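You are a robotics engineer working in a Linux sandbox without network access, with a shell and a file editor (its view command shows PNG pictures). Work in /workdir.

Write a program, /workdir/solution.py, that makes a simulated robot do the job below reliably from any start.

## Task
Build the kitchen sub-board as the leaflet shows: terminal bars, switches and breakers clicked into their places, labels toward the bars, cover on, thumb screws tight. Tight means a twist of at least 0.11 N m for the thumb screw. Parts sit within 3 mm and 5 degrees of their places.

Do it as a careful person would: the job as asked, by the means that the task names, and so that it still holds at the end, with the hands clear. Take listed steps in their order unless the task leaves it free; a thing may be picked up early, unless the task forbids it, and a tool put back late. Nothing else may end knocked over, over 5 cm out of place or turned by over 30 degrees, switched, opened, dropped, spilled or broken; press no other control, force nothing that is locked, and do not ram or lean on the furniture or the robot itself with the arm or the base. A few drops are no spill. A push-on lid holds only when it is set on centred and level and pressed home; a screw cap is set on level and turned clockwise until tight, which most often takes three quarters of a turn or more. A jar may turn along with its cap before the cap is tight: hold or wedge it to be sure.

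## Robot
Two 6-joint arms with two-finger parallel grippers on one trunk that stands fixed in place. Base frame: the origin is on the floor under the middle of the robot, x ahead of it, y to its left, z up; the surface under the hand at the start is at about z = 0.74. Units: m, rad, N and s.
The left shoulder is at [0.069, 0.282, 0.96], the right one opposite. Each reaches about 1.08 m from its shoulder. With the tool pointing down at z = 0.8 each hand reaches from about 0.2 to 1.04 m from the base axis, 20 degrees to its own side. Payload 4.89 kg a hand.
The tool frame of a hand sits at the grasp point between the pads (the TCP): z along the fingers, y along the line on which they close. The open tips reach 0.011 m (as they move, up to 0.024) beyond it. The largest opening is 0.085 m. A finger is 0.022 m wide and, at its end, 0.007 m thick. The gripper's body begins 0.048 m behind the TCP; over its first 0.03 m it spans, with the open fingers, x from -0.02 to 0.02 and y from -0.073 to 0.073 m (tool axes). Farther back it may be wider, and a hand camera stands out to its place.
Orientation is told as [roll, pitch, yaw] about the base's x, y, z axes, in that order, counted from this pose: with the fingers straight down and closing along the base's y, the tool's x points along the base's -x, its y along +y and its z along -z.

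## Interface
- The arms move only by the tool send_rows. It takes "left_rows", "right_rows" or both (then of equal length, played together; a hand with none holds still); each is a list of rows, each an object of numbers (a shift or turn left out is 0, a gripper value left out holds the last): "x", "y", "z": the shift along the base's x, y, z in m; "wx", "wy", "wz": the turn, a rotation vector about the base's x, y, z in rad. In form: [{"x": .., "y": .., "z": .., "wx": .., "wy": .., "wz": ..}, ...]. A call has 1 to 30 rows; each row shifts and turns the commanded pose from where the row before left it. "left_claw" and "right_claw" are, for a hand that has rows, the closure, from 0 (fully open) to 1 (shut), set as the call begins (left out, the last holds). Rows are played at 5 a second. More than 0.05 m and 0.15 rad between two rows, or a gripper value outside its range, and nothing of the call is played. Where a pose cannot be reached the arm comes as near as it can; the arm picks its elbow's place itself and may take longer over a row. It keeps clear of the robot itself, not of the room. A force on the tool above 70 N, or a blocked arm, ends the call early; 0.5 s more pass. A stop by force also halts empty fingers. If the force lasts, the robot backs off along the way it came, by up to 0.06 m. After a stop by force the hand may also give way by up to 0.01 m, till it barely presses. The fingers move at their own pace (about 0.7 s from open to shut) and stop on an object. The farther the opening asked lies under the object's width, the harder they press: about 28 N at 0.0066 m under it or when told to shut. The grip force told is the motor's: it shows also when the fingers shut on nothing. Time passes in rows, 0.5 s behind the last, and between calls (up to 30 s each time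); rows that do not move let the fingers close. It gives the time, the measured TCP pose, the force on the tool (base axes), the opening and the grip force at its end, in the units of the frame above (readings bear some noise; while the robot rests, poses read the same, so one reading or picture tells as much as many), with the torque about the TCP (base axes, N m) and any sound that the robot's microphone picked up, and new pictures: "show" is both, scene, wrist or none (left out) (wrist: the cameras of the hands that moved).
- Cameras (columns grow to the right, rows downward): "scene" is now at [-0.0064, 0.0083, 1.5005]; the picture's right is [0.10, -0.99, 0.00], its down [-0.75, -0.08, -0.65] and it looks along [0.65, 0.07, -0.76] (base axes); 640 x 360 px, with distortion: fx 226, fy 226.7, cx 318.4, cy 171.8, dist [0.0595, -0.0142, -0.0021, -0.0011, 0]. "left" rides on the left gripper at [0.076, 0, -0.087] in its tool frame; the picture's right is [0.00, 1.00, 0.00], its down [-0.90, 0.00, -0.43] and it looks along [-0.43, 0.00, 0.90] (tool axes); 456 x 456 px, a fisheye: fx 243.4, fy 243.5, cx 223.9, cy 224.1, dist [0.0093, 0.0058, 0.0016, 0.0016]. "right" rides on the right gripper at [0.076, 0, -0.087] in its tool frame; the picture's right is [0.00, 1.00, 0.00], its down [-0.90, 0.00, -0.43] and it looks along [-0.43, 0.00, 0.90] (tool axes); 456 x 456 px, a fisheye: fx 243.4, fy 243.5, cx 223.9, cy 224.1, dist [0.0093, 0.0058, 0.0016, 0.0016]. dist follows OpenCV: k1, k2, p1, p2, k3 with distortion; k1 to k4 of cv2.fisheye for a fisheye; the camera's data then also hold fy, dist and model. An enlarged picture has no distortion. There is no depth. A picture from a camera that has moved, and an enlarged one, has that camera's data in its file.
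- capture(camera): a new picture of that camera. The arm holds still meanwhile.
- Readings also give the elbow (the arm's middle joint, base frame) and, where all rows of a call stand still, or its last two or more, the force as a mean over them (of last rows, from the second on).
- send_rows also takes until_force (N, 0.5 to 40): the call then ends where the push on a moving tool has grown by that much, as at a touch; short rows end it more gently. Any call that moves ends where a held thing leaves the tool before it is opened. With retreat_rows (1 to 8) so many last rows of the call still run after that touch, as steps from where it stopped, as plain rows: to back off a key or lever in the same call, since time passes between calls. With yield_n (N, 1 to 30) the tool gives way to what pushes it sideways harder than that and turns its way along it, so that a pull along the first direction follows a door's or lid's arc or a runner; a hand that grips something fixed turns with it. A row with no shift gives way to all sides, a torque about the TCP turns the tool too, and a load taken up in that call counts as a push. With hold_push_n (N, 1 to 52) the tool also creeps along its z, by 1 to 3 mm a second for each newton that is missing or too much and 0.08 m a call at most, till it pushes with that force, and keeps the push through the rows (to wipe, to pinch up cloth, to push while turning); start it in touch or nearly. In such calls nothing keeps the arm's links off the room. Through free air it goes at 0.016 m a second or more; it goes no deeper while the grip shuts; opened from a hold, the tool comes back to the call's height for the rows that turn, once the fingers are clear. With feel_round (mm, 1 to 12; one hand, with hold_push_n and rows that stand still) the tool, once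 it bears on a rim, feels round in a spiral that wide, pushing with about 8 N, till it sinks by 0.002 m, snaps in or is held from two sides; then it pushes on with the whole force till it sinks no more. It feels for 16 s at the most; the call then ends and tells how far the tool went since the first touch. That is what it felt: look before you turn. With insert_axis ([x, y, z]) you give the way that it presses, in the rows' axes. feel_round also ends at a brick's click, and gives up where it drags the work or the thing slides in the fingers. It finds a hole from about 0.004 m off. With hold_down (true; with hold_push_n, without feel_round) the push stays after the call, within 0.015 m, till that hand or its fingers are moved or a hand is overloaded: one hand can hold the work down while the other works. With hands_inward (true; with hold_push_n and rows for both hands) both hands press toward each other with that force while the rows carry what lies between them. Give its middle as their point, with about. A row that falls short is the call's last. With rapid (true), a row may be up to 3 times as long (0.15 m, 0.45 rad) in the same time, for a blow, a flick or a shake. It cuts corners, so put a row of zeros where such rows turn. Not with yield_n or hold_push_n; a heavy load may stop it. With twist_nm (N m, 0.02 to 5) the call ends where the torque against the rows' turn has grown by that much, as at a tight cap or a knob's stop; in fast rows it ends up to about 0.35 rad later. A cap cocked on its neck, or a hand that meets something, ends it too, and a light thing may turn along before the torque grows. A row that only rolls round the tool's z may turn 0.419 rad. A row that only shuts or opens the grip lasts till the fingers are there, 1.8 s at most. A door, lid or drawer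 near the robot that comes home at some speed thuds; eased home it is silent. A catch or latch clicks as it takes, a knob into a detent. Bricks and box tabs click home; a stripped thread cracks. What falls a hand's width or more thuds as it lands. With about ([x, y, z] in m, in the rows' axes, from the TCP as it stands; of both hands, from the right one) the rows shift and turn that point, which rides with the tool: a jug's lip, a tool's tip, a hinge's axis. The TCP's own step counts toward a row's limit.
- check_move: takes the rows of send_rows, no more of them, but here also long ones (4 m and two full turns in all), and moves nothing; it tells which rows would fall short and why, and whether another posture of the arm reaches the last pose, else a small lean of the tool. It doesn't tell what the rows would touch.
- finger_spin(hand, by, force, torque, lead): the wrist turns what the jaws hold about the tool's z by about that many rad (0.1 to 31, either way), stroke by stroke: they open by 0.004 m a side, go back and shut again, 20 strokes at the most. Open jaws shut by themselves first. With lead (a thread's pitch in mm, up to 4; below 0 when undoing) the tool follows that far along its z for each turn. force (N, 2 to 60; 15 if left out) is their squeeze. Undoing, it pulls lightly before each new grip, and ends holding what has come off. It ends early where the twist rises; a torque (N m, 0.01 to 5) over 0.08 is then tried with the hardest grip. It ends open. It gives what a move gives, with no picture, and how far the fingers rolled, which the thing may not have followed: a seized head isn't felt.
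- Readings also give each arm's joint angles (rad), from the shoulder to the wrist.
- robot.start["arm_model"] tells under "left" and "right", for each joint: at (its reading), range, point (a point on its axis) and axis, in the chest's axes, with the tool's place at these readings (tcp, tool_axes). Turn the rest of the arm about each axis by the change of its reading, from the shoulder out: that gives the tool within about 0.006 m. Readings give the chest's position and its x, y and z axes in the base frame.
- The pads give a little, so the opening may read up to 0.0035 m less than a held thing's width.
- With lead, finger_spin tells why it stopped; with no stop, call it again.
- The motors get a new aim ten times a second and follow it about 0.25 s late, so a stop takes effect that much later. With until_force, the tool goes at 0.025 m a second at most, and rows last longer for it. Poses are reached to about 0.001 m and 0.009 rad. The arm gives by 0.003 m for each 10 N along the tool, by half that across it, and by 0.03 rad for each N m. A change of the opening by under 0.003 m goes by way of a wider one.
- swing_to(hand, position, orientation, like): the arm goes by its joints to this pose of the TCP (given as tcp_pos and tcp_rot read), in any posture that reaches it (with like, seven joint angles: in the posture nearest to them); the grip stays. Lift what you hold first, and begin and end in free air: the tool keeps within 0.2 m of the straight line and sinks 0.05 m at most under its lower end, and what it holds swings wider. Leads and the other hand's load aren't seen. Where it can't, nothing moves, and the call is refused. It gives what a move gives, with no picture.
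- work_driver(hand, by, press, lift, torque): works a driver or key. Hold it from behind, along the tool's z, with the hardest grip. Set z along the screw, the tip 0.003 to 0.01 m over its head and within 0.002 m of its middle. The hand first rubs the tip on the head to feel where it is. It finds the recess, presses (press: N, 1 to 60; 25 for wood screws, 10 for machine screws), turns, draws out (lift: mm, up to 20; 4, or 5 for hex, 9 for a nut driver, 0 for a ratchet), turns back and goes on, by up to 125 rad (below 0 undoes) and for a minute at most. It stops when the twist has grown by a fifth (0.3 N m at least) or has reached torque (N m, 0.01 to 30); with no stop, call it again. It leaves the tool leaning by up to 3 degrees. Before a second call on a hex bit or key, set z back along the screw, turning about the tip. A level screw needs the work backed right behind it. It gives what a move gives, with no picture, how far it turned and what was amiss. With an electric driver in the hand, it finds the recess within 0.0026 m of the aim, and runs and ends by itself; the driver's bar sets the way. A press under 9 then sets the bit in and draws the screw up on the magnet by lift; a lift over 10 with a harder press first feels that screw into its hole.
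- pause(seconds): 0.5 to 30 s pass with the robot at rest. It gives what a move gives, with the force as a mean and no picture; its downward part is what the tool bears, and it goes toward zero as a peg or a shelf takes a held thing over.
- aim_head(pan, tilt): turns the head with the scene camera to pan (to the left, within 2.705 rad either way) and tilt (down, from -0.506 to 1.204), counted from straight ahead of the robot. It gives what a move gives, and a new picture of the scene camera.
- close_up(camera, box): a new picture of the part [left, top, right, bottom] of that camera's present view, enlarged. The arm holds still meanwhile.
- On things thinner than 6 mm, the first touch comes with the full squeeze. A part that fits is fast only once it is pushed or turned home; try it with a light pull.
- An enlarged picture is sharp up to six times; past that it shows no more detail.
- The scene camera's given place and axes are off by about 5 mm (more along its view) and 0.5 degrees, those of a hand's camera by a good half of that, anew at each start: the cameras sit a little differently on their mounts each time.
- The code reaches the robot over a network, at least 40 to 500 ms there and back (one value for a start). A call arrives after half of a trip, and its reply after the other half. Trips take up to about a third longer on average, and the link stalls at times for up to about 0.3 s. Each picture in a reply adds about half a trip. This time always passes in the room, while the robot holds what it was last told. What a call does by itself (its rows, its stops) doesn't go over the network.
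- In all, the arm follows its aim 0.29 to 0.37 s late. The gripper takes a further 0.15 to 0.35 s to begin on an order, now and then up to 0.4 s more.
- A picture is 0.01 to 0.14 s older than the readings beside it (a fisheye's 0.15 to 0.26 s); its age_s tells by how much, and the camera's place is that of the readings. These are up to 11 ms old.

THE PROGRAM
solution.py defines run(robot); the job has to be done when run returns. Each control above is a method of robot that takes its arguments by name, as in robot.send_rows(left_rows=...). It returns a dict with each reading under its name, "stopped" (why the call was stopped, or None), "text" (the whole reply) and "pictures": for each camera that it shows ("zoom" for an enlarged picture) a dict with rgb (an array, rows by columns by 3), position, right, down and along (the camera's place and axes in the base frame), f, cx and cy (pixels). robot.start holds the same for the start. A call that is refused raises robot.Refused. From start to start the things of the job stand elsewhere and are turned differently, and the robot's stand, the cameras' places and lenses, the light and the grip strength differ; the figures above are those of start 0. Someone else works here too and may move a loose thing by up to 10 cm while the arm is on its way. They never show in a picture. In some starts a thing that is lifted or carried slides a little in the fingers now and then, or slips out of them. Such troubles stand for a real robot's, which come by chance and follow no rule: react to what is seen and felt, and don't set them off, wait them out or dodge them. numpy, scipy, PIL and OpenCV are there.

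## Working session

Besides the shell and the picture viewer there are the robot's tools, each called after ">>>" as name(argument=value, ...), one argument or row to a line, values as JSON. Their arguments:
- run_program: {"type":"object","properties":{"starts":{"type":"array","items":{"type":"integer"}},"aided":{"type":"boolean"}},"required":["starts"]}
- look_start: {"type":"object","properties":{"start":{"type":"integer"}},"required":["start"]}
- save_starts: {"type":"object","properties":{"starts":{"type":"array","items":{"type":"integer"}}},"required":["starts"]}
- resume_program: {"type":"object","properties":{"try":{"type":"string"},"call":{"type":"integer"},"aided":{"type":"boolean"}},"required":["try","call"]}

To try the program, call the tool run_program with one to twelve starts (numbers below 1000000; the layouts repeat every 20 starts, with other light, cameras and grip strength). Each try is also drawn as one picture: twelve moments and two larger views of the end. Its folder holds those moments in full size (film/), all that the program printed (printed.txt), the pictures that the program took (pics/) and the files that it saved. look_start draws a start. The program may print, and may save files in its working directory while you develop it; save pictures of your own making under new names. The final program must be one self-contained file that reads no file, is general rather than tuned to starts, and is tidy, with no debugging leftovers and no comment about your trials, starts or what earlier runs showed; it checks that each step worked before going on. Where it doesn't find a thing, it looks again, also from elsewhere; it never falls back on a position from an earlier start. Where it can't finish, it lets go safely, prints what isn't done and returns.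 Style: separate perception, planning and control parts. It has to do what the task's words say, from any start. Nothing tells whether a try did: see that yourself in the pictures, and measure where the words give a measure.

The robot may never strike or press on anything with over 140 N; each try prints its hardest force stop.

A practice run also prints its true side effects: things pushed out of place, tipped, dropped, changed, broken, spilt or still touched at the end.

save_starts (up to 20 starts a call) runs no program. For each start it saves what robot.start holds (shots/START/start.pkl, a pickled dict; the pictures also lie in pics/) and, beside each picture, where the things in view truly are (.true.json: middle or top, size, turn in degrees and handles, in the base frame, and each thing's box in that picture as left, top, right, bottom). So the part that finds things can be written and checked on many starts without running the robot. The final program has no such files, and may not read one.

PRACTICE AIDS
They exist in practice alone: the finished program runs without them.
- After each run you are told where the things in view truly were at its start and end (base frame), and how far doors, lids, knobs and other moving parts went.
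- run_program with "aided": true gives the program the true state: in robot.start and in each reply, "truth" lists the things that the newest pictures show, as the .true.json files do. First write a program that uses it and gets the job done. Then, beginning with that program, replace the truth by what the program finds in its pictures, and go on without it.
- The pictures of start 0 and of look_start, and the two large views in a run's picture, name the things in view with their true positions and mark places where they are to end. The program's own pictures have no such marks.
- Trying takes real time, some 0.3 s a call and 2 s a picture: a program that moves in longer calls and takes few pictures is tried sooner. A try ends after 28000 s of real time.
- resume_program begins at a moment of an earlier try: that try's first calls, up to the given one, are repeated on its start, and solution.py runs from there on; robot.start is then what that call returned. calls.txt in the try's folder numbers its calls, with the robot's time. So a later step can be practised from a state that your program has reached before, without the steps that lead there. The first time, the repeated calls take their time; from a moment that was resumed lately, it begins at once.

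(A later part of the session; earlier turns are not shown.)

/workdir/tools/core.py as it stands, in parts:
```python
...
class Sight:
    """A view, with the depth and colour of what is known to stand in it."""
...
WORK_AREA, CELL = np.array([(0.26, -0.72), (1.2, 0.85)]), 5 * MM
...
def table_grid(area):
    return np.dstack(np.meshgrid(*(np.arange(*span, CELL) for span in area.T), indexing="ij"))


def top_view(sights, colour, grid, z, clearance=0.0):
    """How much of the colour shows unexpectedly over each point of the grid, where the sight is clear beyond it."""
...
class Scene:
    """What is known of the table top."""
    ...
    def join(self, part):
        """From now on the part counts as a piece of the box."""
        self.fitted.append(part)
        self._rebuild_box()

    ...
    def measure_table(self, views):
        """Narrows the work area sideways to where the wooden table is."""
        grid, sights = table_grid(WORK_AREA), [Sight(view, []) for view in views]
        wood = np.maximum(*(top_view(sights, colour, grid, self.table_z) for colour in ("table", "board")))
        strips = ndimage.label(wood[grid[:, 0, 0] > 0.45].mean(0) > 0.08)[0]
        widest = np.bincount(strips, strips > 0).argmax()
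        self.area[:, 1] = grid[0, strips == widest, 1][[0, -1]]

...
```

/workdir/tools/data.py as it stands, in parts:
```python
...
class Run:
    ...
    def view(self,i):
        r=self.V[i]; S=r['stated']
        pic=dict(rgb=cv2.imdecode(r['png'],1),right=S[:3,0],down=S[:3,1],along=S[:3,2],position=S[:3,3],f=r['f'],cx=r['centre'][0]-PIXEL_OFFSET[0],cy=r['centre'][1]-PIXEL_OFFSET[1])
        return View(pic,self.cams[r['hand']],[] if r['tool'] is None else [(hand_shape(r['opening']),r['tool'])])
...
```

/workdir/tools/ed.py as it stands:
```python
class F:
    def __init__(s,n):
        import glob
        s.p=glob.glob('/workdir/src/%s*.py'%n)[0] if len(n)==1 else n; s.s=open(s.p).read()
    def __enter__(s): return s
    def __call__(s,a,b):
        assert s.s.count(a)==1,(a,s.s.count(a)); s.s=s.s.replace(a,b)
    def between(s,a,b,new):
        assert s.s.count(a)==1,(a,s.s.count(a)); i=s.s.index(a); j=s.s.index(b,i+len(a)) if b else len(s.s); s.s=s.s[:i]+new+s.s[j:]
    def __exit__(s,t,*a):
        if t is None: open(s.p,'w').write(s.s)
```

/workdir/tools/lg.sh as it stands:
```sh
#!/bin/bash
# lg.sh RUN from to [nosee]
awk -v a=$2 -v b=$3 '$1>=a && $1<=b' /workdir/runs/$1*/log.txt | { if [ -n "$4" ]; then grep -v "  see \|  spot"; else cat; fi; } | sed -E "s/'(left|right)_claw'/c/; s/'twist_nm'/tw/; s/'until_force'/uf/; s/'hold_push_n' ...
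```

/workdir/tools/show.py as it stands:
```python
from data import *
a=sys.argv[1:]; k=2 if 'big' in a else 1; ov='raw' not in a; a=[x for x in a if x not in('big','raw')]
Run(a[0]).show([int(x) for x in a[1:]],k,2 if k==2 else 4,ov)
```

```bash
cd /workdir; tools/lg.sh 032_start829 0 125 | grep -v "^[0-9]* [0-9]* [lr] " | cut -c1-140 | head -60; ls -la runs/032_start829/log.pkl
```

```text
23 47 spot back box [580 10] v0-7 e0.64 c0.71 s1.0 [586.4 24.1 773.8] y-174.7 t0.2 | true d[-1.6 1.1 -1.2] y-174 t0 5s
23 47 spot back box [975 -395] v0-7 e0.26 c0.20 s1.0 [994.4 -409.2 777.7] y-180.0 t0.2 | true d[406.4 -432.2 2.7] y-174 t0 4s
23 47 spot back box [1005 -60] v0-7 e0.30 c0.14 s0.7 [1082.6 19.0 772.8] y0.2 t0.0 | true d[494.6 -4.0 -2.2] y-174 t0 5s
23 47 spot leaflet s [925 -115] v0-9 e0.83 c0.82 s1.0 [933.1 35.9 890.3] y-89.8 t0.4 5s
23 47 spot other sta [1020 -390] v0-9 e0.75 c0.78 s1.0 [1097.8 -410.3 876.3] y-0.1 t0.1 3s
35 102 see back box v10 e0.89 c0.72 s1.0 [588.4 25.0 773.4] y-174.7 t0.1 | true d[0.4 2.0 -1.6] y-174 t0
35 102 see back box v11 e0.83 c0.62 s1.0 [586.4 24.7 773.5] y-174.7 t0.1 | true d[-1.6 1.7 -1.5] y-174 t0
35 102 see back box v12 e0.74 c0.74 s1.0 [587.3 25.8 774.0] y-174.6 t0.2 | true d[-0.7 2.8 -1.0] y-174 t0
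35 102 see back box v13 e0.64 c0.73 s0.8 [586.4 25.1 774.2] y-174.6 t0.2 | true d[-1.6 2.1 -0.8] y-174 t0
35 102 see back box v14 e0.91 c0.65 s1.0 [588.8 23.0 773.8] y-174.7 t0.4 | true d[0.8 -0.0 -1.2] y-174 t0
35 102 see back box v15 e0.67 c0.67 s1.0 [588.7 21.6 773.0] y-174.8 t0.6 | true d[0.7 -1.4 -2.0] y-174 t0
35 102 cal True 6 [-1.9 0.0 -2.3 -2.8 2.1 -1.5] [587.5 23.9 775.7] y-174.5 t0.0 | true d[-0.5 0.9 0.7] y-174 t0
48 141 see back box v16 e0.89 c0.70 s1.0 [585.5 21.9 776.0] y-174.1 t0.1 | true d[-2.5 -1.1 1.0] y-174 t0
48 141 see back box v17 e0.85 c0.56 s1.0 [589.9 20.9 776.1] y-174.1 t0.1 | true d[1.9 -2.1 1.1] y-174 t0
48 141 see back box v18 e0.92 c0.70 s1.0 [586.7 21.6 777.1] y-174.1 t0.1 | true d[-1.3 -1.4 2.1] y-174 t0
48 141 see back box v19 e0.75 c0.66 s0.8 [586.4 21.6 774.9] y-174.1 t0.1 | true d[-1.6 -1.4 -0.1] y-174 t0
48 141 see back box v20 e0.92 c0.60 s1.0 [586.8 24.6 775.6] y-174.1 t0.1 | true d[-1.2 1.6 0.6] y-174 t0
48 141 see back box v21 e0.87 c0.73 s1.0 [585.5 23.5 776.5] y-174.2 t0.2 | true d[-2.5 0.5 1.5] y-174 t0
48 141 cal True 6 [0.9 1.7 2.3 0.3 -4.6 6.5] [587.6 23.3 774.7] y-174.5 t0.0 | true d[-0.4 0.3 -0.3] y-174 t0
48 141 spot blue term [770 65] v0-7 e0.00 c0.00 s0.0 None 2s
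48 141 spot green ter [580 -365] v0-7 e0.34 c0.32 s1.0 [596.1 -371.3 752.4] y5.4 t9.3 | true d[-159.9 -553.3 -5.6] y81 t11 2s
48 141 spot green ter [590 -425] v0-7 e0.22 c0.05 s1.0 [570.5 -432.8 758.5] y163.0 t4.0 | true d[-185.5 -614.8 0.5] y81 t11 1s
54 164 spot green ter [596 -371] v22-24 e0.26 c0.15 s1.0 [580.1 -364.1 756.5] y48.6 t4.0 | true d[-175.9 -546.1 -1.5] y81 t11 2s
54 164 spot main swit [725 -470] v0-7 e0.82 c0.68 s1.0 [732.6 -469.2 777.5] y-91.0 t0.7 | true d[-0.4 -0.2 -0.5] y-91 t0 2s
54 164 spot hob break [580 -305] v0-7 e0.89 c0.78 s1.0 [586.2 -306.0 786.1] y-84.7 t0.1 | true d[-0.8 0.0 -0.9] y-85 t0 2s
54 164 spot oven brea [715 -235] v0-7 e0.84 c0.67 s1.0 [720.1 -231.6 785.8] y-84.8 t0.2 | true d[-0.9 0.4 -1.2] y-85 t0 2s
54 164 spot socket br [595 -370] v0-7 e0.87 c0.71 s1.0 [591.8 -367.7 786.1] y-84.8 t0.1 | true d[-0.2 0.3 -0.9] y-85 t0 2s
54 164 spot light bre [720 -295] v0-7 e0.89 c0.71 s1.0 [725.7 -293.4 786.2] y-84.9 t0.3 | true d[-0.3 -0.4 -0.8] y-85 t0 3s
54 164 spot cover [575 -205] v0-7 e0.00 c0.00 s0.0 None 2s
54 164 spot cover [795 45] v0-7 e0.00 c0.00 s0.0 None 2s
54 164 spot cover [1080 -280] v0-7 e0.00 c0.00 s0.0 None 2s
54 164 spot trip swit [580 -195] v0-7 e0.86 c0.69 s1.0 [576.8 -200.2 786.0] y144.7 t0.4 | true d[-0.2 -0.2 -1.0] y145 t0 2s
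54 164 spot first thu [765 60] v0-7 e0.28 c0.20 s1.0 [771.3 67.1 751.0] y93.9 t89.9 | true d[-6.7 -256.9 -12.0] y-177 t0 2s
54 164 spot second th [765 60] v0-7 e0.28 c0.20 s1.0 [771.3 67.1 751.0] y93.9 t89.9 | true d[-6.7 -256.9 -12.0] y-177 t0 2s
54 164 spot first boa [665 -320] v0-7 e0.98 c0.87 s0.7 [656.0 -299.2 742.0] y95.2 t0.2 2s
54 164 spot second bo [665 -320] v0-7 e0.00 c0.00 s0.0 None 1s
54 164 block e0.10 c0.14 s0.6 [739.0 -231.8 755.7] y-84.8 t0.2
54 164 == fitting the blue terminal bar
54 164 FIND blue terminal bar
72 235 spot blue term [770 65] v25-32 e0.00 c0.00 s0.0 None 2s
92 284 spot blue term [770 65] v25-41 e0.00 c0.00 s0.0 None 4s
92 284 spot blue term T [525 -705] v25-41 e0.00 c0.00 s0.0 None 3s
92 284 spot blue term T [770 65] v25-41 e0.00 c0.00 s0.0 None 5s
92 284 !! find the blue terminal bar is not to be found
92 284 RECOVER 
110 339 see back box v**** e0.63 c0.72 s1.0 [587.6 23.3 775.1] y-174.5 t0.0 | true d[-0.4 0.3 0.1] y-174 t0
110 339 see main swit v**** e0.79 c0.70 s1.0 [733.0 -469.2 777.6] y-91.2 t0.2 | true d[-0.0 -0.2 -0.4] y-91 t0
110 339 see trip swit v**** e0.85 c0.68 s1.0 [576.8 -200.4 786.3] y144.9 t0.5 | true d[-0.2 -0.4 -0.7] y145 t0
110 339 see hob break v**** e0.88 c0.77 s1.0 [586.3 -305.9 786.2] y-84.5 t0.1 | true d[-0.7 0.1 -0.8] y-85 t0
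110 339 see oven brea v***** e0.83 c0.67 s1.0 [720.2 -231.7 786.1] y-84.8 t0.1 | true d[-0.8 0.3 -0.9] y-85 t0
110 339 see socket br v**** e0.86 c0.69 s1.0 [592.0 -367.8 786.1] y-84.6 t0.2 | true d[0.0 0.2 -0.9] y-85 t0
110 339 see light bre v**** e0.90 c0.73 s1.0 [725.8 -293.4 786.5] y-84.8 t0.2 | true d[-0.2 -0.4 -0.5] y-85 t0
110 339 recovered; loose ['blue ', 'green', 'main ', 'trip ', 'hob b', 'oven ', 'socke', 'light', 'cover', 'first', 'secon']
110 339 == fitting the blue terminal bar
110 339 FIND blue terminal bar
-rw-r--r-- 1 agent agent 57633072 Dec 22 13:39 runs/032_start829/log.pkl
```

```bash
cd /workdir/tools && cat > t8.py <<'EOF'
from data import *
for d in sorted(glob.glob('../runs/0[23]*/log.pkl')):
    if not any(k in d for k in sys.argv[1:]): continue
    R=Run(d[:-8]); views=[R.view(i) for i in range(8)]
    grid,sights=table_grid(WORK_AREA),[Sight(v,[]) for v in views]
    wood=np.maximum(*(top_view(sights,c,grid,0.74) for c in('table','board')))
    p=wood[grid[:,0,0]>0.45].mean(0); s=Scene(); s.measure_table(views)
    print(d[8:-8],s.area[:,1],''.join('%x'%min(15,int(p[k:k+4].min()*40)) for k in range(0,len(p),4)))
EOF
export OMP_NUM_THREADS=1 OPENBLAS_NUM_THREADS=1; python t8.py 032 031 021; python show.py ../runs/032_start829 raw 0 1 2 3 4 5 6 7
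```

```text
021_start500 [-0.72  0.64] fffffffffffffffffffeeeffffffffffffaaa999999aacffefffffffffffffffffff00000000000
021_start502 [-0.72  0.7 ] fffffffffffffffffffdbffeecffffffffffffb977789bceffffffffffffffffffffff400000000
021_start503 [-0.72  0.55] ffffffffffffbdedffffffffffffeb999999989bfffffffffffffffffffffff0000000000000000
021_start504 [-0.72  0.65] fffffffffffffffffffffecffffffffffda766666679effffeddcfffffffffffffff00000000000
021_start506 [-0.72  0.65] ffffffffffffffffffffffffffffecdfffcaaaaaaabbcffddfffffffffffffffffff00000000000
021_start507 [-0.72  0.55] ffffffffffffffffdcfffffffeffdbbbba999999cefffffffffffffffffffff0000000000000000
021_start509 [-0.72  0.6 ] fffffffffffffffffffffffffffefffff876666349bfffdeeffffffffffffffffe0000000000000
021_start512 [-0.72  0.74] ddddfffffffffffffffffffffffffffffffffffffedcbcbcdffffffffbffffffffffffffb000000
021_start513 [-0.72  0.65] fffffffffffffffffdeddebffffdbbdfffc777776777efffffffffffffffffffffff00000000000
021_start515 [-0.72  0.65] ffffffffffffffffffffffcffffffffff888888888889fff9878aeffffffffffffff00000000000
021_start516 [-0.72  0.65] ffffffffffffffffffeeefefffffffefdc99999999999fffffffffffffffffffffff00000000000
021_start517 [-0.72  0.6 ] ffffffffffffdacfffffffedcdfffffb87777789dffffffffffffffffffffffff50000000000000
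031_start803 [-0.72  0.55] ffffffffffffbcdcffffffffffffeb99899999acfffffffffffffffffffffff0000000000000000
031_start813 [-0.72  0.65] fffffffffffffffffffdddbffffccbdfffc877667767efffffffffffffffffffffff00000000000
031_start816 [-0.72  0.65] ffffffffffffffffffeeeffffffffeefea99999999999ffffeffffffffffffffffff00000000000
032_start821 [-0.72  0.65] fffffffffffffedccfffffeffffffffffffc9877789bffffaaafffffffffffffffff00000000000
032_start824 [-0.72  0.65] dddcdffffffffdffffffefcffffffffffda75666667aefffeeddcfffffffffffffff00000000000
032_start829 [-0.72  0.07] ffffffffffffeefffffffffffffefffff877666339dffffffffffffffffffffffb0000000000000
032_start832 [-0.72  0.75] fffffffffffffffffffffffffffffffffffffffffeddccbcdffffffffcfffffffffffffff000000
032_start837 [-0.72  0.6 ] ffffffffffffbacfffffffddcefffffb8777778adffffffffffffffffffffffff80000000000000
```

View /workdir/view/a.png

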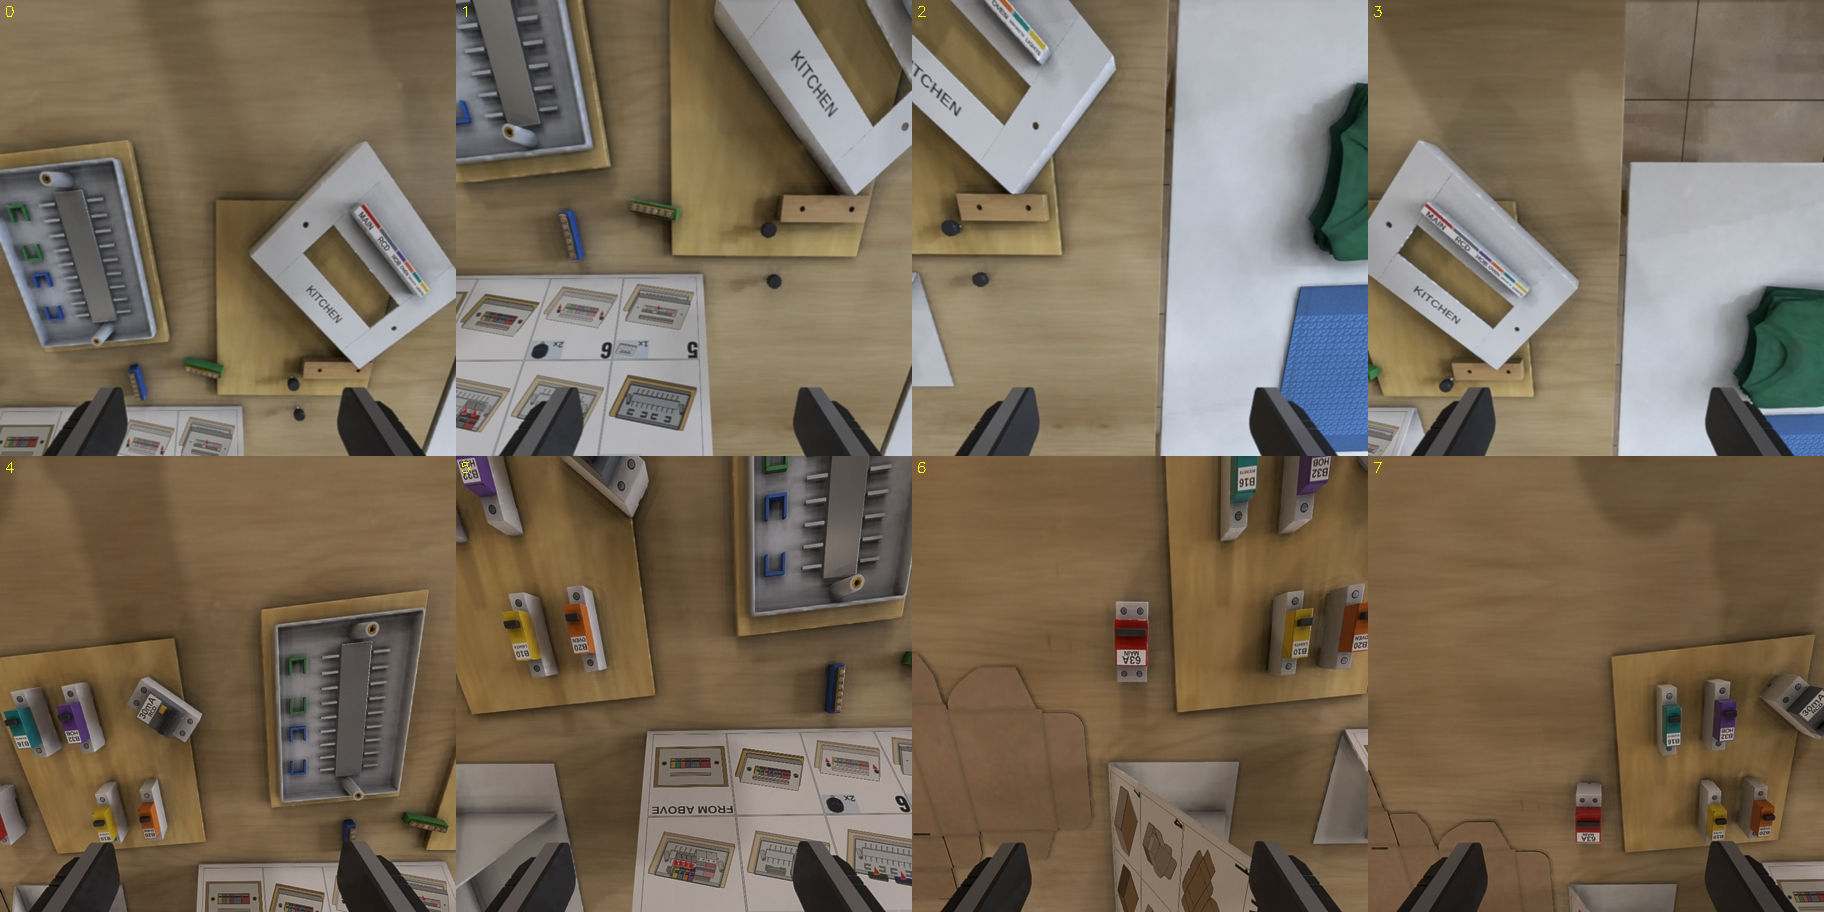

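```bash
cd /workdir && cat > tools/e1.py <<'EOF'
from ed import F
with F('d') as r:
    r('''        """Narrows the work area sideways to where the wooden table is."""''','''        """Narrows the work area sideways to where the wooden table is. Its middle may be hidden altogether."""''')
    r('''        strips = ndimage.label(wood[grid[:, 0, 0] > 0.45].mean(0) > 0.08)[0]
''','''        strips = ndimage.label((wood[grid[:, 0, 0] > 0.45].mean(0) > 0.06) | (np.abs(grid[0, :, 1]) < 0.35))[0]
''')
EOF
PYTHONPATH=tools python tools/e1.py; grep -h "spot leaflet\|spot other" runs/02[2-9]*/log.txt runs/03*/log.txt | awk '{print $4, $9, $10}' | sort | uniq -c | awk '{printf "%s:%s%s ", substr($2,1,1),$3,$4}' | sed 's/0\././g' | fold -w 200; echo; tools/lg.sh 032_start824 0 900 | grep -B22 -A3 "not seen in" | cut -c1-130
```

```text
l:[1012.122.1 l:[906.9128.0 l:[911.4123.7 l:[918.387.6 l:[918.487.9 l:[922.0-1.3 l:[923.484.4 l:[924.23.2 l:[926.236.8 l:[938.3-79.5 l:[94.426.7 l:[945.056.1 l:[945.656.1 l:[96.2-47.9 l:[962.066.4 l:e
.73c.80 l:e.74c.73 l:e.75c.72 l:e.75c.76 l:e.75c.79 l:e.76c.76 l:e.76c.80 l:e.76c.83 l:e.77c.76 l:e.78c.76 l:e.78c.80 l:e.78c.82 l:e.78c.83 l:e.79c.79 l:e.79c.80 l:e.80c.75 l:e.80c.78 l:e.80c.79 l:e.8
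0c.82 l:e.80c.83 l:e.80c.84 l:e.81c.80 l:e.82c.81 l:e.83c.79 l:e.83c.81 l:e.83c.82 l:e.84c.79 l:e.84c.80 l:e.84c.81 l:e.86c.81 l:e.86c.84 l:e.87c.81 l:e.87c.82 l:e.88c.79 o:None7s o:None8s o:[1002.1-3
67.6 o:[1048.3-348.0 o:[1049.9-459.7 o:[105.0-358.2 o:[105.0-358.3 o:[105.4-364.3 o:[1051.4-311.1 o:[1053.9-361.6 o:[1055.4-361.5 o:[1096.1-361.6 o:[1096.4-361.3 o:[1097.9-364.1 o:[110.9-461.0 o:[1101
.5-401.8 o:[1101.9-41.7 o:[1147.8-261.0 o:e.00c.00 o:e.06c.44 o:e.07c.44 o:e.08c.44 o:e.40c.29 o:e.45c.58 o:e.49c.49 o:e.52c.56 o:e.54c.46 o:e.57c.73 o:e.57c.78 o:e.58c.71 o:e.58c.78 o:e.59c.71 o:e.59
c.78 o:e.60c.75 o:e.60c.78 o:e.60c.79 o:e.63c.59 o:e.63c.77 o:e.64c.70 o:e.64c.71 o:e.65c.72 o:e.65c.77 o:e.65c.80 o:e.65c.83 o:e.66c.69 o:e.68c.69 o:e.68c.70 o:e.68c.77 o:e.69c.74 o:e.69c.75 o:e.69c.
76 o:e.70c.72 o:e.71c.74 o:e.71c.76 o:e.72c.73 o:e.72c.74 o:e.72c.81 o:e.74c.78 o:e.75c.78 o:e.75c.79 o:e.76c.79 o:e.77c.67 o:e.77c.72 
148 343 see trip swit v54 e0.94 c0.77 s1.0 [514.9 -176.3 785.8] y136.6 t0.2 | true d[0.9 -0.3 -1.2] y137 t0
149 345 r 2 {uf: 4} [514.9 -177.1 847.7] F [0 0 0] w58.5 g0 
150 347 r 7 {uf: 4} [515.9 -174.5 818.9] F [-1 -1 0] w58.5 g0 
151 349 r 3 {c: 1.0} [515.8 -174.5 819.1] F [-1 -0 1] w45.0 g24 
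152 351 r 6 {uf: 8} [515.0 -175.3 842.5] F [0 -0 -1] w45.0 g24 
155 361 see trip swit v55 e0.89 c0.69 s0.9 [541.6 42.1 902.7] y12.0 t0.2 | true d[0.6 0.1 -1.3] y12 t0
155 361 held True [-0.4 0.0 -0.3] [-0 -4 -0]
156 361 see back box v56 e0.84 c0.64 s0.7 [552.8 60.0 775.0] y12.2 t0.0 | true d[0.8 0.0 0.0] y12 t0
158 368 r 19 {uf: 4} [542.4 42.8 843.9] F [0 1 -2] w45.0 g24 
159 368 see trip swit v57 e0.89 c0.59 s0.9 [543.1 42.7 810.7] y12.3 t0.2 | true d[0.1 -0.3 -1.3] y12 t0
159 368 held True [0.0 0.0 0.0] [-0 1 1]
160 368 see back box v58 e0.81 c0.63 s0.6 [552.6 59.8 775.1] y12.2 t0.0 | true d[0.6 -0.2 0.1] y12 t0
161 370 r 2 {uf: 4} [540.3 41.6 843.8] F [0 -0 -2] w45.0 g24 
162 372 r 9 {uf: 22} [539.1 42.7 838.3] F [-0 0 -2] w45.0 g24 7: STOPh 
162 372 pressed 4.0 [0.4 -0.3 4.1]
163 374 r 7 {uf: 28.6} [539.5 42.9 830.2] F [-0 -0 -1] w45.0 g24 7: STOPh snap
163 374 pressed -4.1 [0.9 0.1 -4.1]
163 374 push True [0.8 0.4 -4.1 -1.4 0.3 -0.6]
164 376 r 2 {c: 0.42} [539.5 42.9 830.1] F [1 -0 -1] w49.7 g0 
166 379 r 2 {c: 0.29} [537.3 43.4 868.3] F [-0 -1 -0] w60.5 g0 
167 379 see back box v59 e0.78 c0.64 s0.7 [552.8 59.6 775.1] y12.2 t0.0 | true d[0.8 -0.4 0.1] y12 t0
167 379 see trip swit v59 e0.65 c0.62 s1.0 [537.5 41.3 797.2] y12.8 t1.5 | true d[-0.5 -1.7 -4.8] y12 t0
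167 379 !! fit it is not seen in its seat
167 379 RECOVER 
168 381 JOIN trip switch [-0.9 -1.6 -4.1 -25.4 3.0 9.5]
172 398 l 2 {c: 0.0} [575.9 220.7 1087.7] F [0 -0 -0] w85.4 g0 
```

```bash
cd /workdir && tools/lg.sh 032_start821 0 900 | awk '/fitting the cover/,/does not go/' | grep -E "see|pressed|hp|JOIN|plan" | cut -c1-110 | head -64
```

```text
321 674 plan left seat w13/27 tcp [0 37 64] z [0.00 0.00 -1.00] lean 0.10/0.00 roll 1.5/0.8 0s
325 687 see cover v111 e0.90 c0.73 s0.9 [546.4 359.4 777.4] y97.2 t5.3 | true d[-0.6 -0.6 1.4] y97 t5
327 688 see cover v112 e0.85 c0.75 s0.9 [546.5 359.6 776.8] y97.4 t5.7 | true d[-0.5 -0.4 0.8] y97 t5
333 700 see cover v113 e0.72 c0.75 s0.8 [609.6 66.8 891.6] y26.9 t0.7 | true d[-0.4 -0.2 0.6] y27 t0
334 700 see back box v114 e0.57 c0.62 s0.3 [609.5 65.1 774.9] y26.6 t0.0 | true d[1.5 0.1 -0.1] y27 t0
337 706 see cover v115 e0.74 c0.75 s0.8 [610.2 64.8 829.7] y26.3 t0.7 | true d[0.2 -0.2 0.7] y26 t1
338 706 see back box v116 e0.61 c0.71 s0.2 [609.8 64.7 774.6] y26.6 t0.0 | true d[1.8 -0.3 -0.4] y27 t0
340 710 pressed 22.6 [1.0 -0.5 22.7]
341 715 l 24 {hp: 1.5, 'insert_axis': [0, 0, -1]} [592.2 98.6 852.0] F [-0 1 -2] w14.1 g30 
342 720 l 24 {hp: 1.5, 'insert_axis': [0, 0, -1]} [592.2 98.5 842.7] F [-3 -1 -2] w14.1 g30 
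343 726 l 24 {hp: 1.5, 'insert_axis': [0, 0, -1]} [592.1 98.6 839.4] F [-3 1 1] w14.1 g30 
347 731 see back box v117 e0.58 c0.65 s0.3 [609.6 64.4 774.2] y26.6 t0.0 | true d[1.6 -0.6 -0.8] y27 t0
347 731 see cover v117 e0.85 c0.74 s0.9 [609.5 64.6 803.0] y26.7 t0.5 | true d[0.5 -0.4 1.0] y27 t0
347 731 JOIN cover [0.1 -0.1 1.9 -7.3 -3.4 1.5]
354 742 see first thu v*** e0.81 c0.83 s1.0 [735.4 323.4 762.6] y24.8 t0.1 | true d[0.4 -0.6 -0.4] y46 t0
354 742 plan left seat w18/32 tcp [0 0 39] z [0.00 0.00 -1.00] lean 0.00/0.00 roll 0.4/0.4 1s
357 748 see first thu v121 e0.80 c0.81 s1.0 [735.5 323.6 762.6] y24.8 t0.1 | true d[0.5 -0.4 -0.4] y46 t0
359 750 see first thu v122 e0.85 c0.78 s1.0 [735.2 323.5 762.6] y24.8 t0.1 | true d[0.2 -0.5 -0.4] y46 t0
365 760 see first thu v123 e0.81 c0.74 s1.0 [529.5 12.5 878.9] y-3.3 t0.2 | true d[-0.5 -0.5 -0.1] y17 t1
366 760 see back box v124 e0.62 c0.73 s0.5 [609.6 64.7 774.4] y26.6 t0.0 | true d[1.6 -0.3 -0.6] y27 t0
369 765 see first thu v125 e0.87 c0.77 s1.0 [531.9 9.1 829.3] y-3.2 t0.2 | true d[-0.1 0.1 0.3] y17 t1
370 765 see back box v126 e0.55 c0.69 s0.3 [609.4 64.5 774.3] y26.6 t0.0 | true d[1.4 -0.5 -0.7] y27 t0
372 770 pressed 7.1 [0.1 -0.6 7.1]
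375 772 see first thu v127 e0.87 c0.78 s1.0 [530.1 8.6 831.3] y-3.3 t0.3 | true d[0.1 -0.4 0.3] y17 t1
376 772 see back box v128 e0.50 c0.65 s0.3 [609.1 64.4 774.2] y26.6 t0.0 | true d[1.1 -0.6 -0.8] y27 t0
378 776 pressed 7.4 [1.2 0.9 7.4]
381 778 see first thu v129 e0.87 c0.76 s1.0 [529.7 8.4 830.4] y-3.3 t0.2 | true d[-0.3 -0.6 0.4] y17 t1
382 778 see back box v130 e0.88 c0.62 s0.4 [610.8 65.2 774.1] y26.6 t0.0 | true d[2.8 0.2 -0.9] y27 t0
384 783 pressed 7.5 [-2.7 -1.1 7.5]
387 785 see first thu v131 e0.89 c0.80 s1.0 [531.9 10.1 831.7] y-3.8 t0.4 | true d[-0.1 0.1 0.7] y16 t0
388 785 see back box v132 e0.70 c0.64 s0.3 [610.8 65.1 774.3] y26.7 t0.0 | true d[2.8 0.1 -0.7] y27 t0
390 788 pressed 10.2 [1.2 1.6 10.2]
393 790 see first thu v133 e0.89 c0.80 s1.0 [530.8 9.0 831.3] y-3.3 t0.2 | true d[-0.2 0.0 0.3] y17 t1
394 790 see back box v134 e0.89 c0.63 s0.3 [610.7 65.2 774.2] y26.6 t0.0 | true d[2.7 0.2 -0.8] y27 t0
396 795 pressed 7.4 [-0.6 -1.3 7.4]
399 797 see first thu v135 e0.89 c0.79 s1.0 [531.9 10.7 830.6] y-3.3 t0.3 | true d[-0.1 -0.3 0.6] y17 t1
400 797 see back box v136 e0.74 c0.61 s0.3 [610.9 65.2 774.3] y26.6 t0.0 | true d[2.9 0.2 -0.7] y27 t0
402 801 pressed 7.3 [-0.4 -0.4 7.3]
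405 804 see first thu v137 e0.85 c0.77 s1.0 [530.9 9.8 830.3] y-3.3 t0.2 | true d[-0.1 -0.2 0.3] y17 t1
406 804 see back box v138 e0.89 c0.66 s0.3 [610.8 65.1 774.2] y26.6 t0.0 | true d[2.8 0.1 -0.8] y27 t0
408 807 pressed 10.4 [1.0 0.3 10.4]
411 809 see first thu v139 e0.89 c0.79 s1.0 [532.0 10.2 830.2] y-3.3 t0.2 | true d[0.0 -0.8 0.2] y17 t1
412 809 see back box v140 e0.79 c0.67 s0.3 [610.8 65.1 774.3] y26.7 t0.0 | true d[2.8 0.1 -0.7] y27 t0
414 813 pressed 7.2 [-1.2 -0.2 7.3]
417 815 see first thu v141 e0.91 c0.79 s1.0 [531.0 10.0 830.7] y-3.3 t0.3 | true d[-0.0 -0.0 0.7] y17 t0
418 815 see back box v142 e0.91 c0.66 s0.3 [610.6 65.0 774.2] y26.7 t0.0 | true d[2.6 0.0 -0.8] y27 t0
420 818 pressed 10.2 [1.1 0.6 10.2]
423 820 see first thu v143 e0.88 c0.79 s1.0 [530.3 9.1 830.8] y-3.3 t0.4 | true d[0.3 0.1 -0.2] y16 t0
424 820 see back box v144 e0.90 c0.63 s0.3 [610.6 65.2 774.2] y26.6 t0.0 | true d[2.6 0.2 -0.8] y27 t0
426 825 pressed 7.2 [-1.7 -0.7 7.2]
429 827 see first thu v145 e0.89 c0.80 s1.0 [531.6 9.9 831.2] y-3.3 t0.2 | true d[-0.4 -0.1 0.2] y16 t1
430 827 see back box v146 e0.88 c0.61 s0.3 [610.5 64.9 774.3] y26.6 t0.0 | true d[2.5 -0.1 -0.7] y27 t0
432 831 pressed 10.2 [1.5 -0.6 10.2]
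435 833 see first thu v147 e0.92 c0.80 s1.0 [531.1 9.3 831.1] y-3.3 t0.6 | true d[0.1 0.3 0.1] y16 t0
436 833 see back box v148 e0.89 c0.67 s0.3 [610.6 65.2 774.3] y26.6 t0.0 | true d[2.6 0.2 -0.7] y27 t0
438 837 pressed 7.1 [-1.0 1.4 7.1]
441 839 see first thu v149 e0.90 c0.80 s1.0 [532.0 8.8 831.5] y-3.3 t0.2 | true d[-0.0 -0.2 0.5] y16 t1
442 839 see back box v150 e0.57 c0.68 s0.3 [610.9 65.2 774.4] y26.6 t0.0 | true d[2.9 0.2 -0.6] y27 t0
444 843 pressed 10.7 [-0.3 -0.2 10.7]
447 844 see first thu v151 e0.90 c0.78 s1.0 [532.5 10.3 831.4] y-3.3 t0.2 | true d[-0.5 0.3 0.4] y16 t1
448 844 see back box v152 e0.79 c0.64 s0.3 [610.7 65.3 774.2] y26.7 t0.0 | true d[2.7 0.3 -0.8] y27 t0
450 848 pressed 10.7 [2.2 0.8 10.7]
453 850 see first thu v153 e0.90 c0.79 s1.0 [531.5 10.1 830.7] y-3.3 t0.4 | true d[-0.5 0.1 0.7] y16 t0
454 850 see back box v154 e0.63 c0.65 s0.3 [610.8 65.4 774.3] y26.7 t0.0 | true d[2.8 0.4 -0.7] y27 t0
```

```bash
cd /workdir/tools && export OMP_NUM_THREADS=1 OPENBLAS_NUM_THREADS=1; python show.py ../runs/032_start821 big 124 128 130 134; ./lg.sh 032_start821 486 620 | grep -E "see back|pressed|hp|JOIN|plan|!!" | cut -c1-110 | head -30
```

```text
486 883 pressed 9.8 [-1.0 0.3 9.8]
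487 884 !! insert it does not go into its seat
514 932 see back box v**** e0.51 c0.69 s1.0 [609.9 64.8 774.8] y26.7 t0.0 | true d[1.9 -0.2 -0.2] y27 t0
527 957 plan left seat w18/32 tcp [0 0 39] z [0.00 0.00 -1.00] lean 0.00/0.00 roll 0.3/0.4 0s
539 975 see back box v183 e0.65 c0.72 s0.5 [610.0 65.1 774.4] y26.7 t0.0 | true d[2.0 0.1 -0.6] y27 t0
543 980 see back box v185 e0.73 c0.65 s0.3 [610.2 65.2 774.4] y26.8 t0.0 | true d[2.2 0.2 -0.6] y27 t0
545 984 pressed 7.5 [-0.3 0.1 7.5]
549 986 see back box v187 e0.58 c0.65 s0.3 [610.6 65.3 774.4] y26.8 t0.0 | true d[2.6 0.3 -0.6] y27 t0
551 989 pressed 11.1 [0.8 0.0 11.1]
555 991 see back box v189 e0.46 c0.63 s0.3 [610.8 65.3 774.3] y26.8 t0.0 | true d[2.8 0.3 -0.7] y27 t0
557 995 pressed 10.2 [-0.5 -0.5 10.2]
561 997 see back box v191 e0.60 c0.65 s0.3 [610.8 65.3 774.3] y26.8 t0.0 | true d[2.8 0.3 -0.7] y27 t0
563 1001 pressed 7.8 [-0.8 1.3 7.8]
567 1003 see back box v193 e0.54 c0.60 s0.3 [610.9 65.3 774.3] y26.8 t0.0 | true d[2.9 0.3 -0.7] y27 t0
569 1006 pressed 11.0 [1.1 -0.2 11.0]
573 1008 see back box v195 e0.59 c0.66 s0.3 [610.9 65.5 774.2] y26.8 t0.0 | true d[2.9 0.5 -0.8] y27 t0
575 1012 pressed 9.4 [-1.0 0.4 9.4]
579 1014 see back box v197 e0.56 c0.61 s0.3 [610.9 65.4 774.3] y26.8 t0.0 | true d[2.9 0.4 -0.7] y27 t0
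581 1017 pressed 11.0 [2.1 0.2 11.0]
585 1019 see back box v199 e0.72 c0.66 s0.3 [610.8 65.2 774.3] y26.8 t0.0 | true d[2.8 0.2 -0.7] y27 t0
587 1022 pressed 11.1 [-2.1 -1.2 11.1]
591 1024 see back box v201 e0.64 c0.63 s0.3 [610.8 65.4 774.2] y26.8 t0.0 | true d[2.8 0.4 -0.8] y27 t0
593 1028 pressed 11.0 [1.1 1.4 11.0]
597 1030 see back box v203 e0.61 c0.61 s0.3 [610.8 65.4 774.3] y26.8 t0.0 | true d[2.8 0.4 -0.7] y27 t0
599 1033 pressed 10.9 [-1.3 -1.2 10.9]
603 1035 see back box v205 e0.55 c0.60 s0.3 [610.8 65.4 774.3] y26.8 t0.0 | true d[2.8 0.4 -0.7] y27 t0
605 1038 pressed 10.7 [1.5 -0.3 10.7]
609 1040 see back box v207 e0.67 c0.65 s0.3 [610.8 65.3 774.3] y26.8 t0.0 | true d[2.8 0.3 -0.7] y27 t0
611 1045 pressed 6.4 [-1.9 0.5 6.4]
612 1050 l 24 {hp: 1.5, 'insert_axis': [0, 0, -1]} [528.9 9.2 841.4] F [-3 -2 3] w18.3 g30 
```

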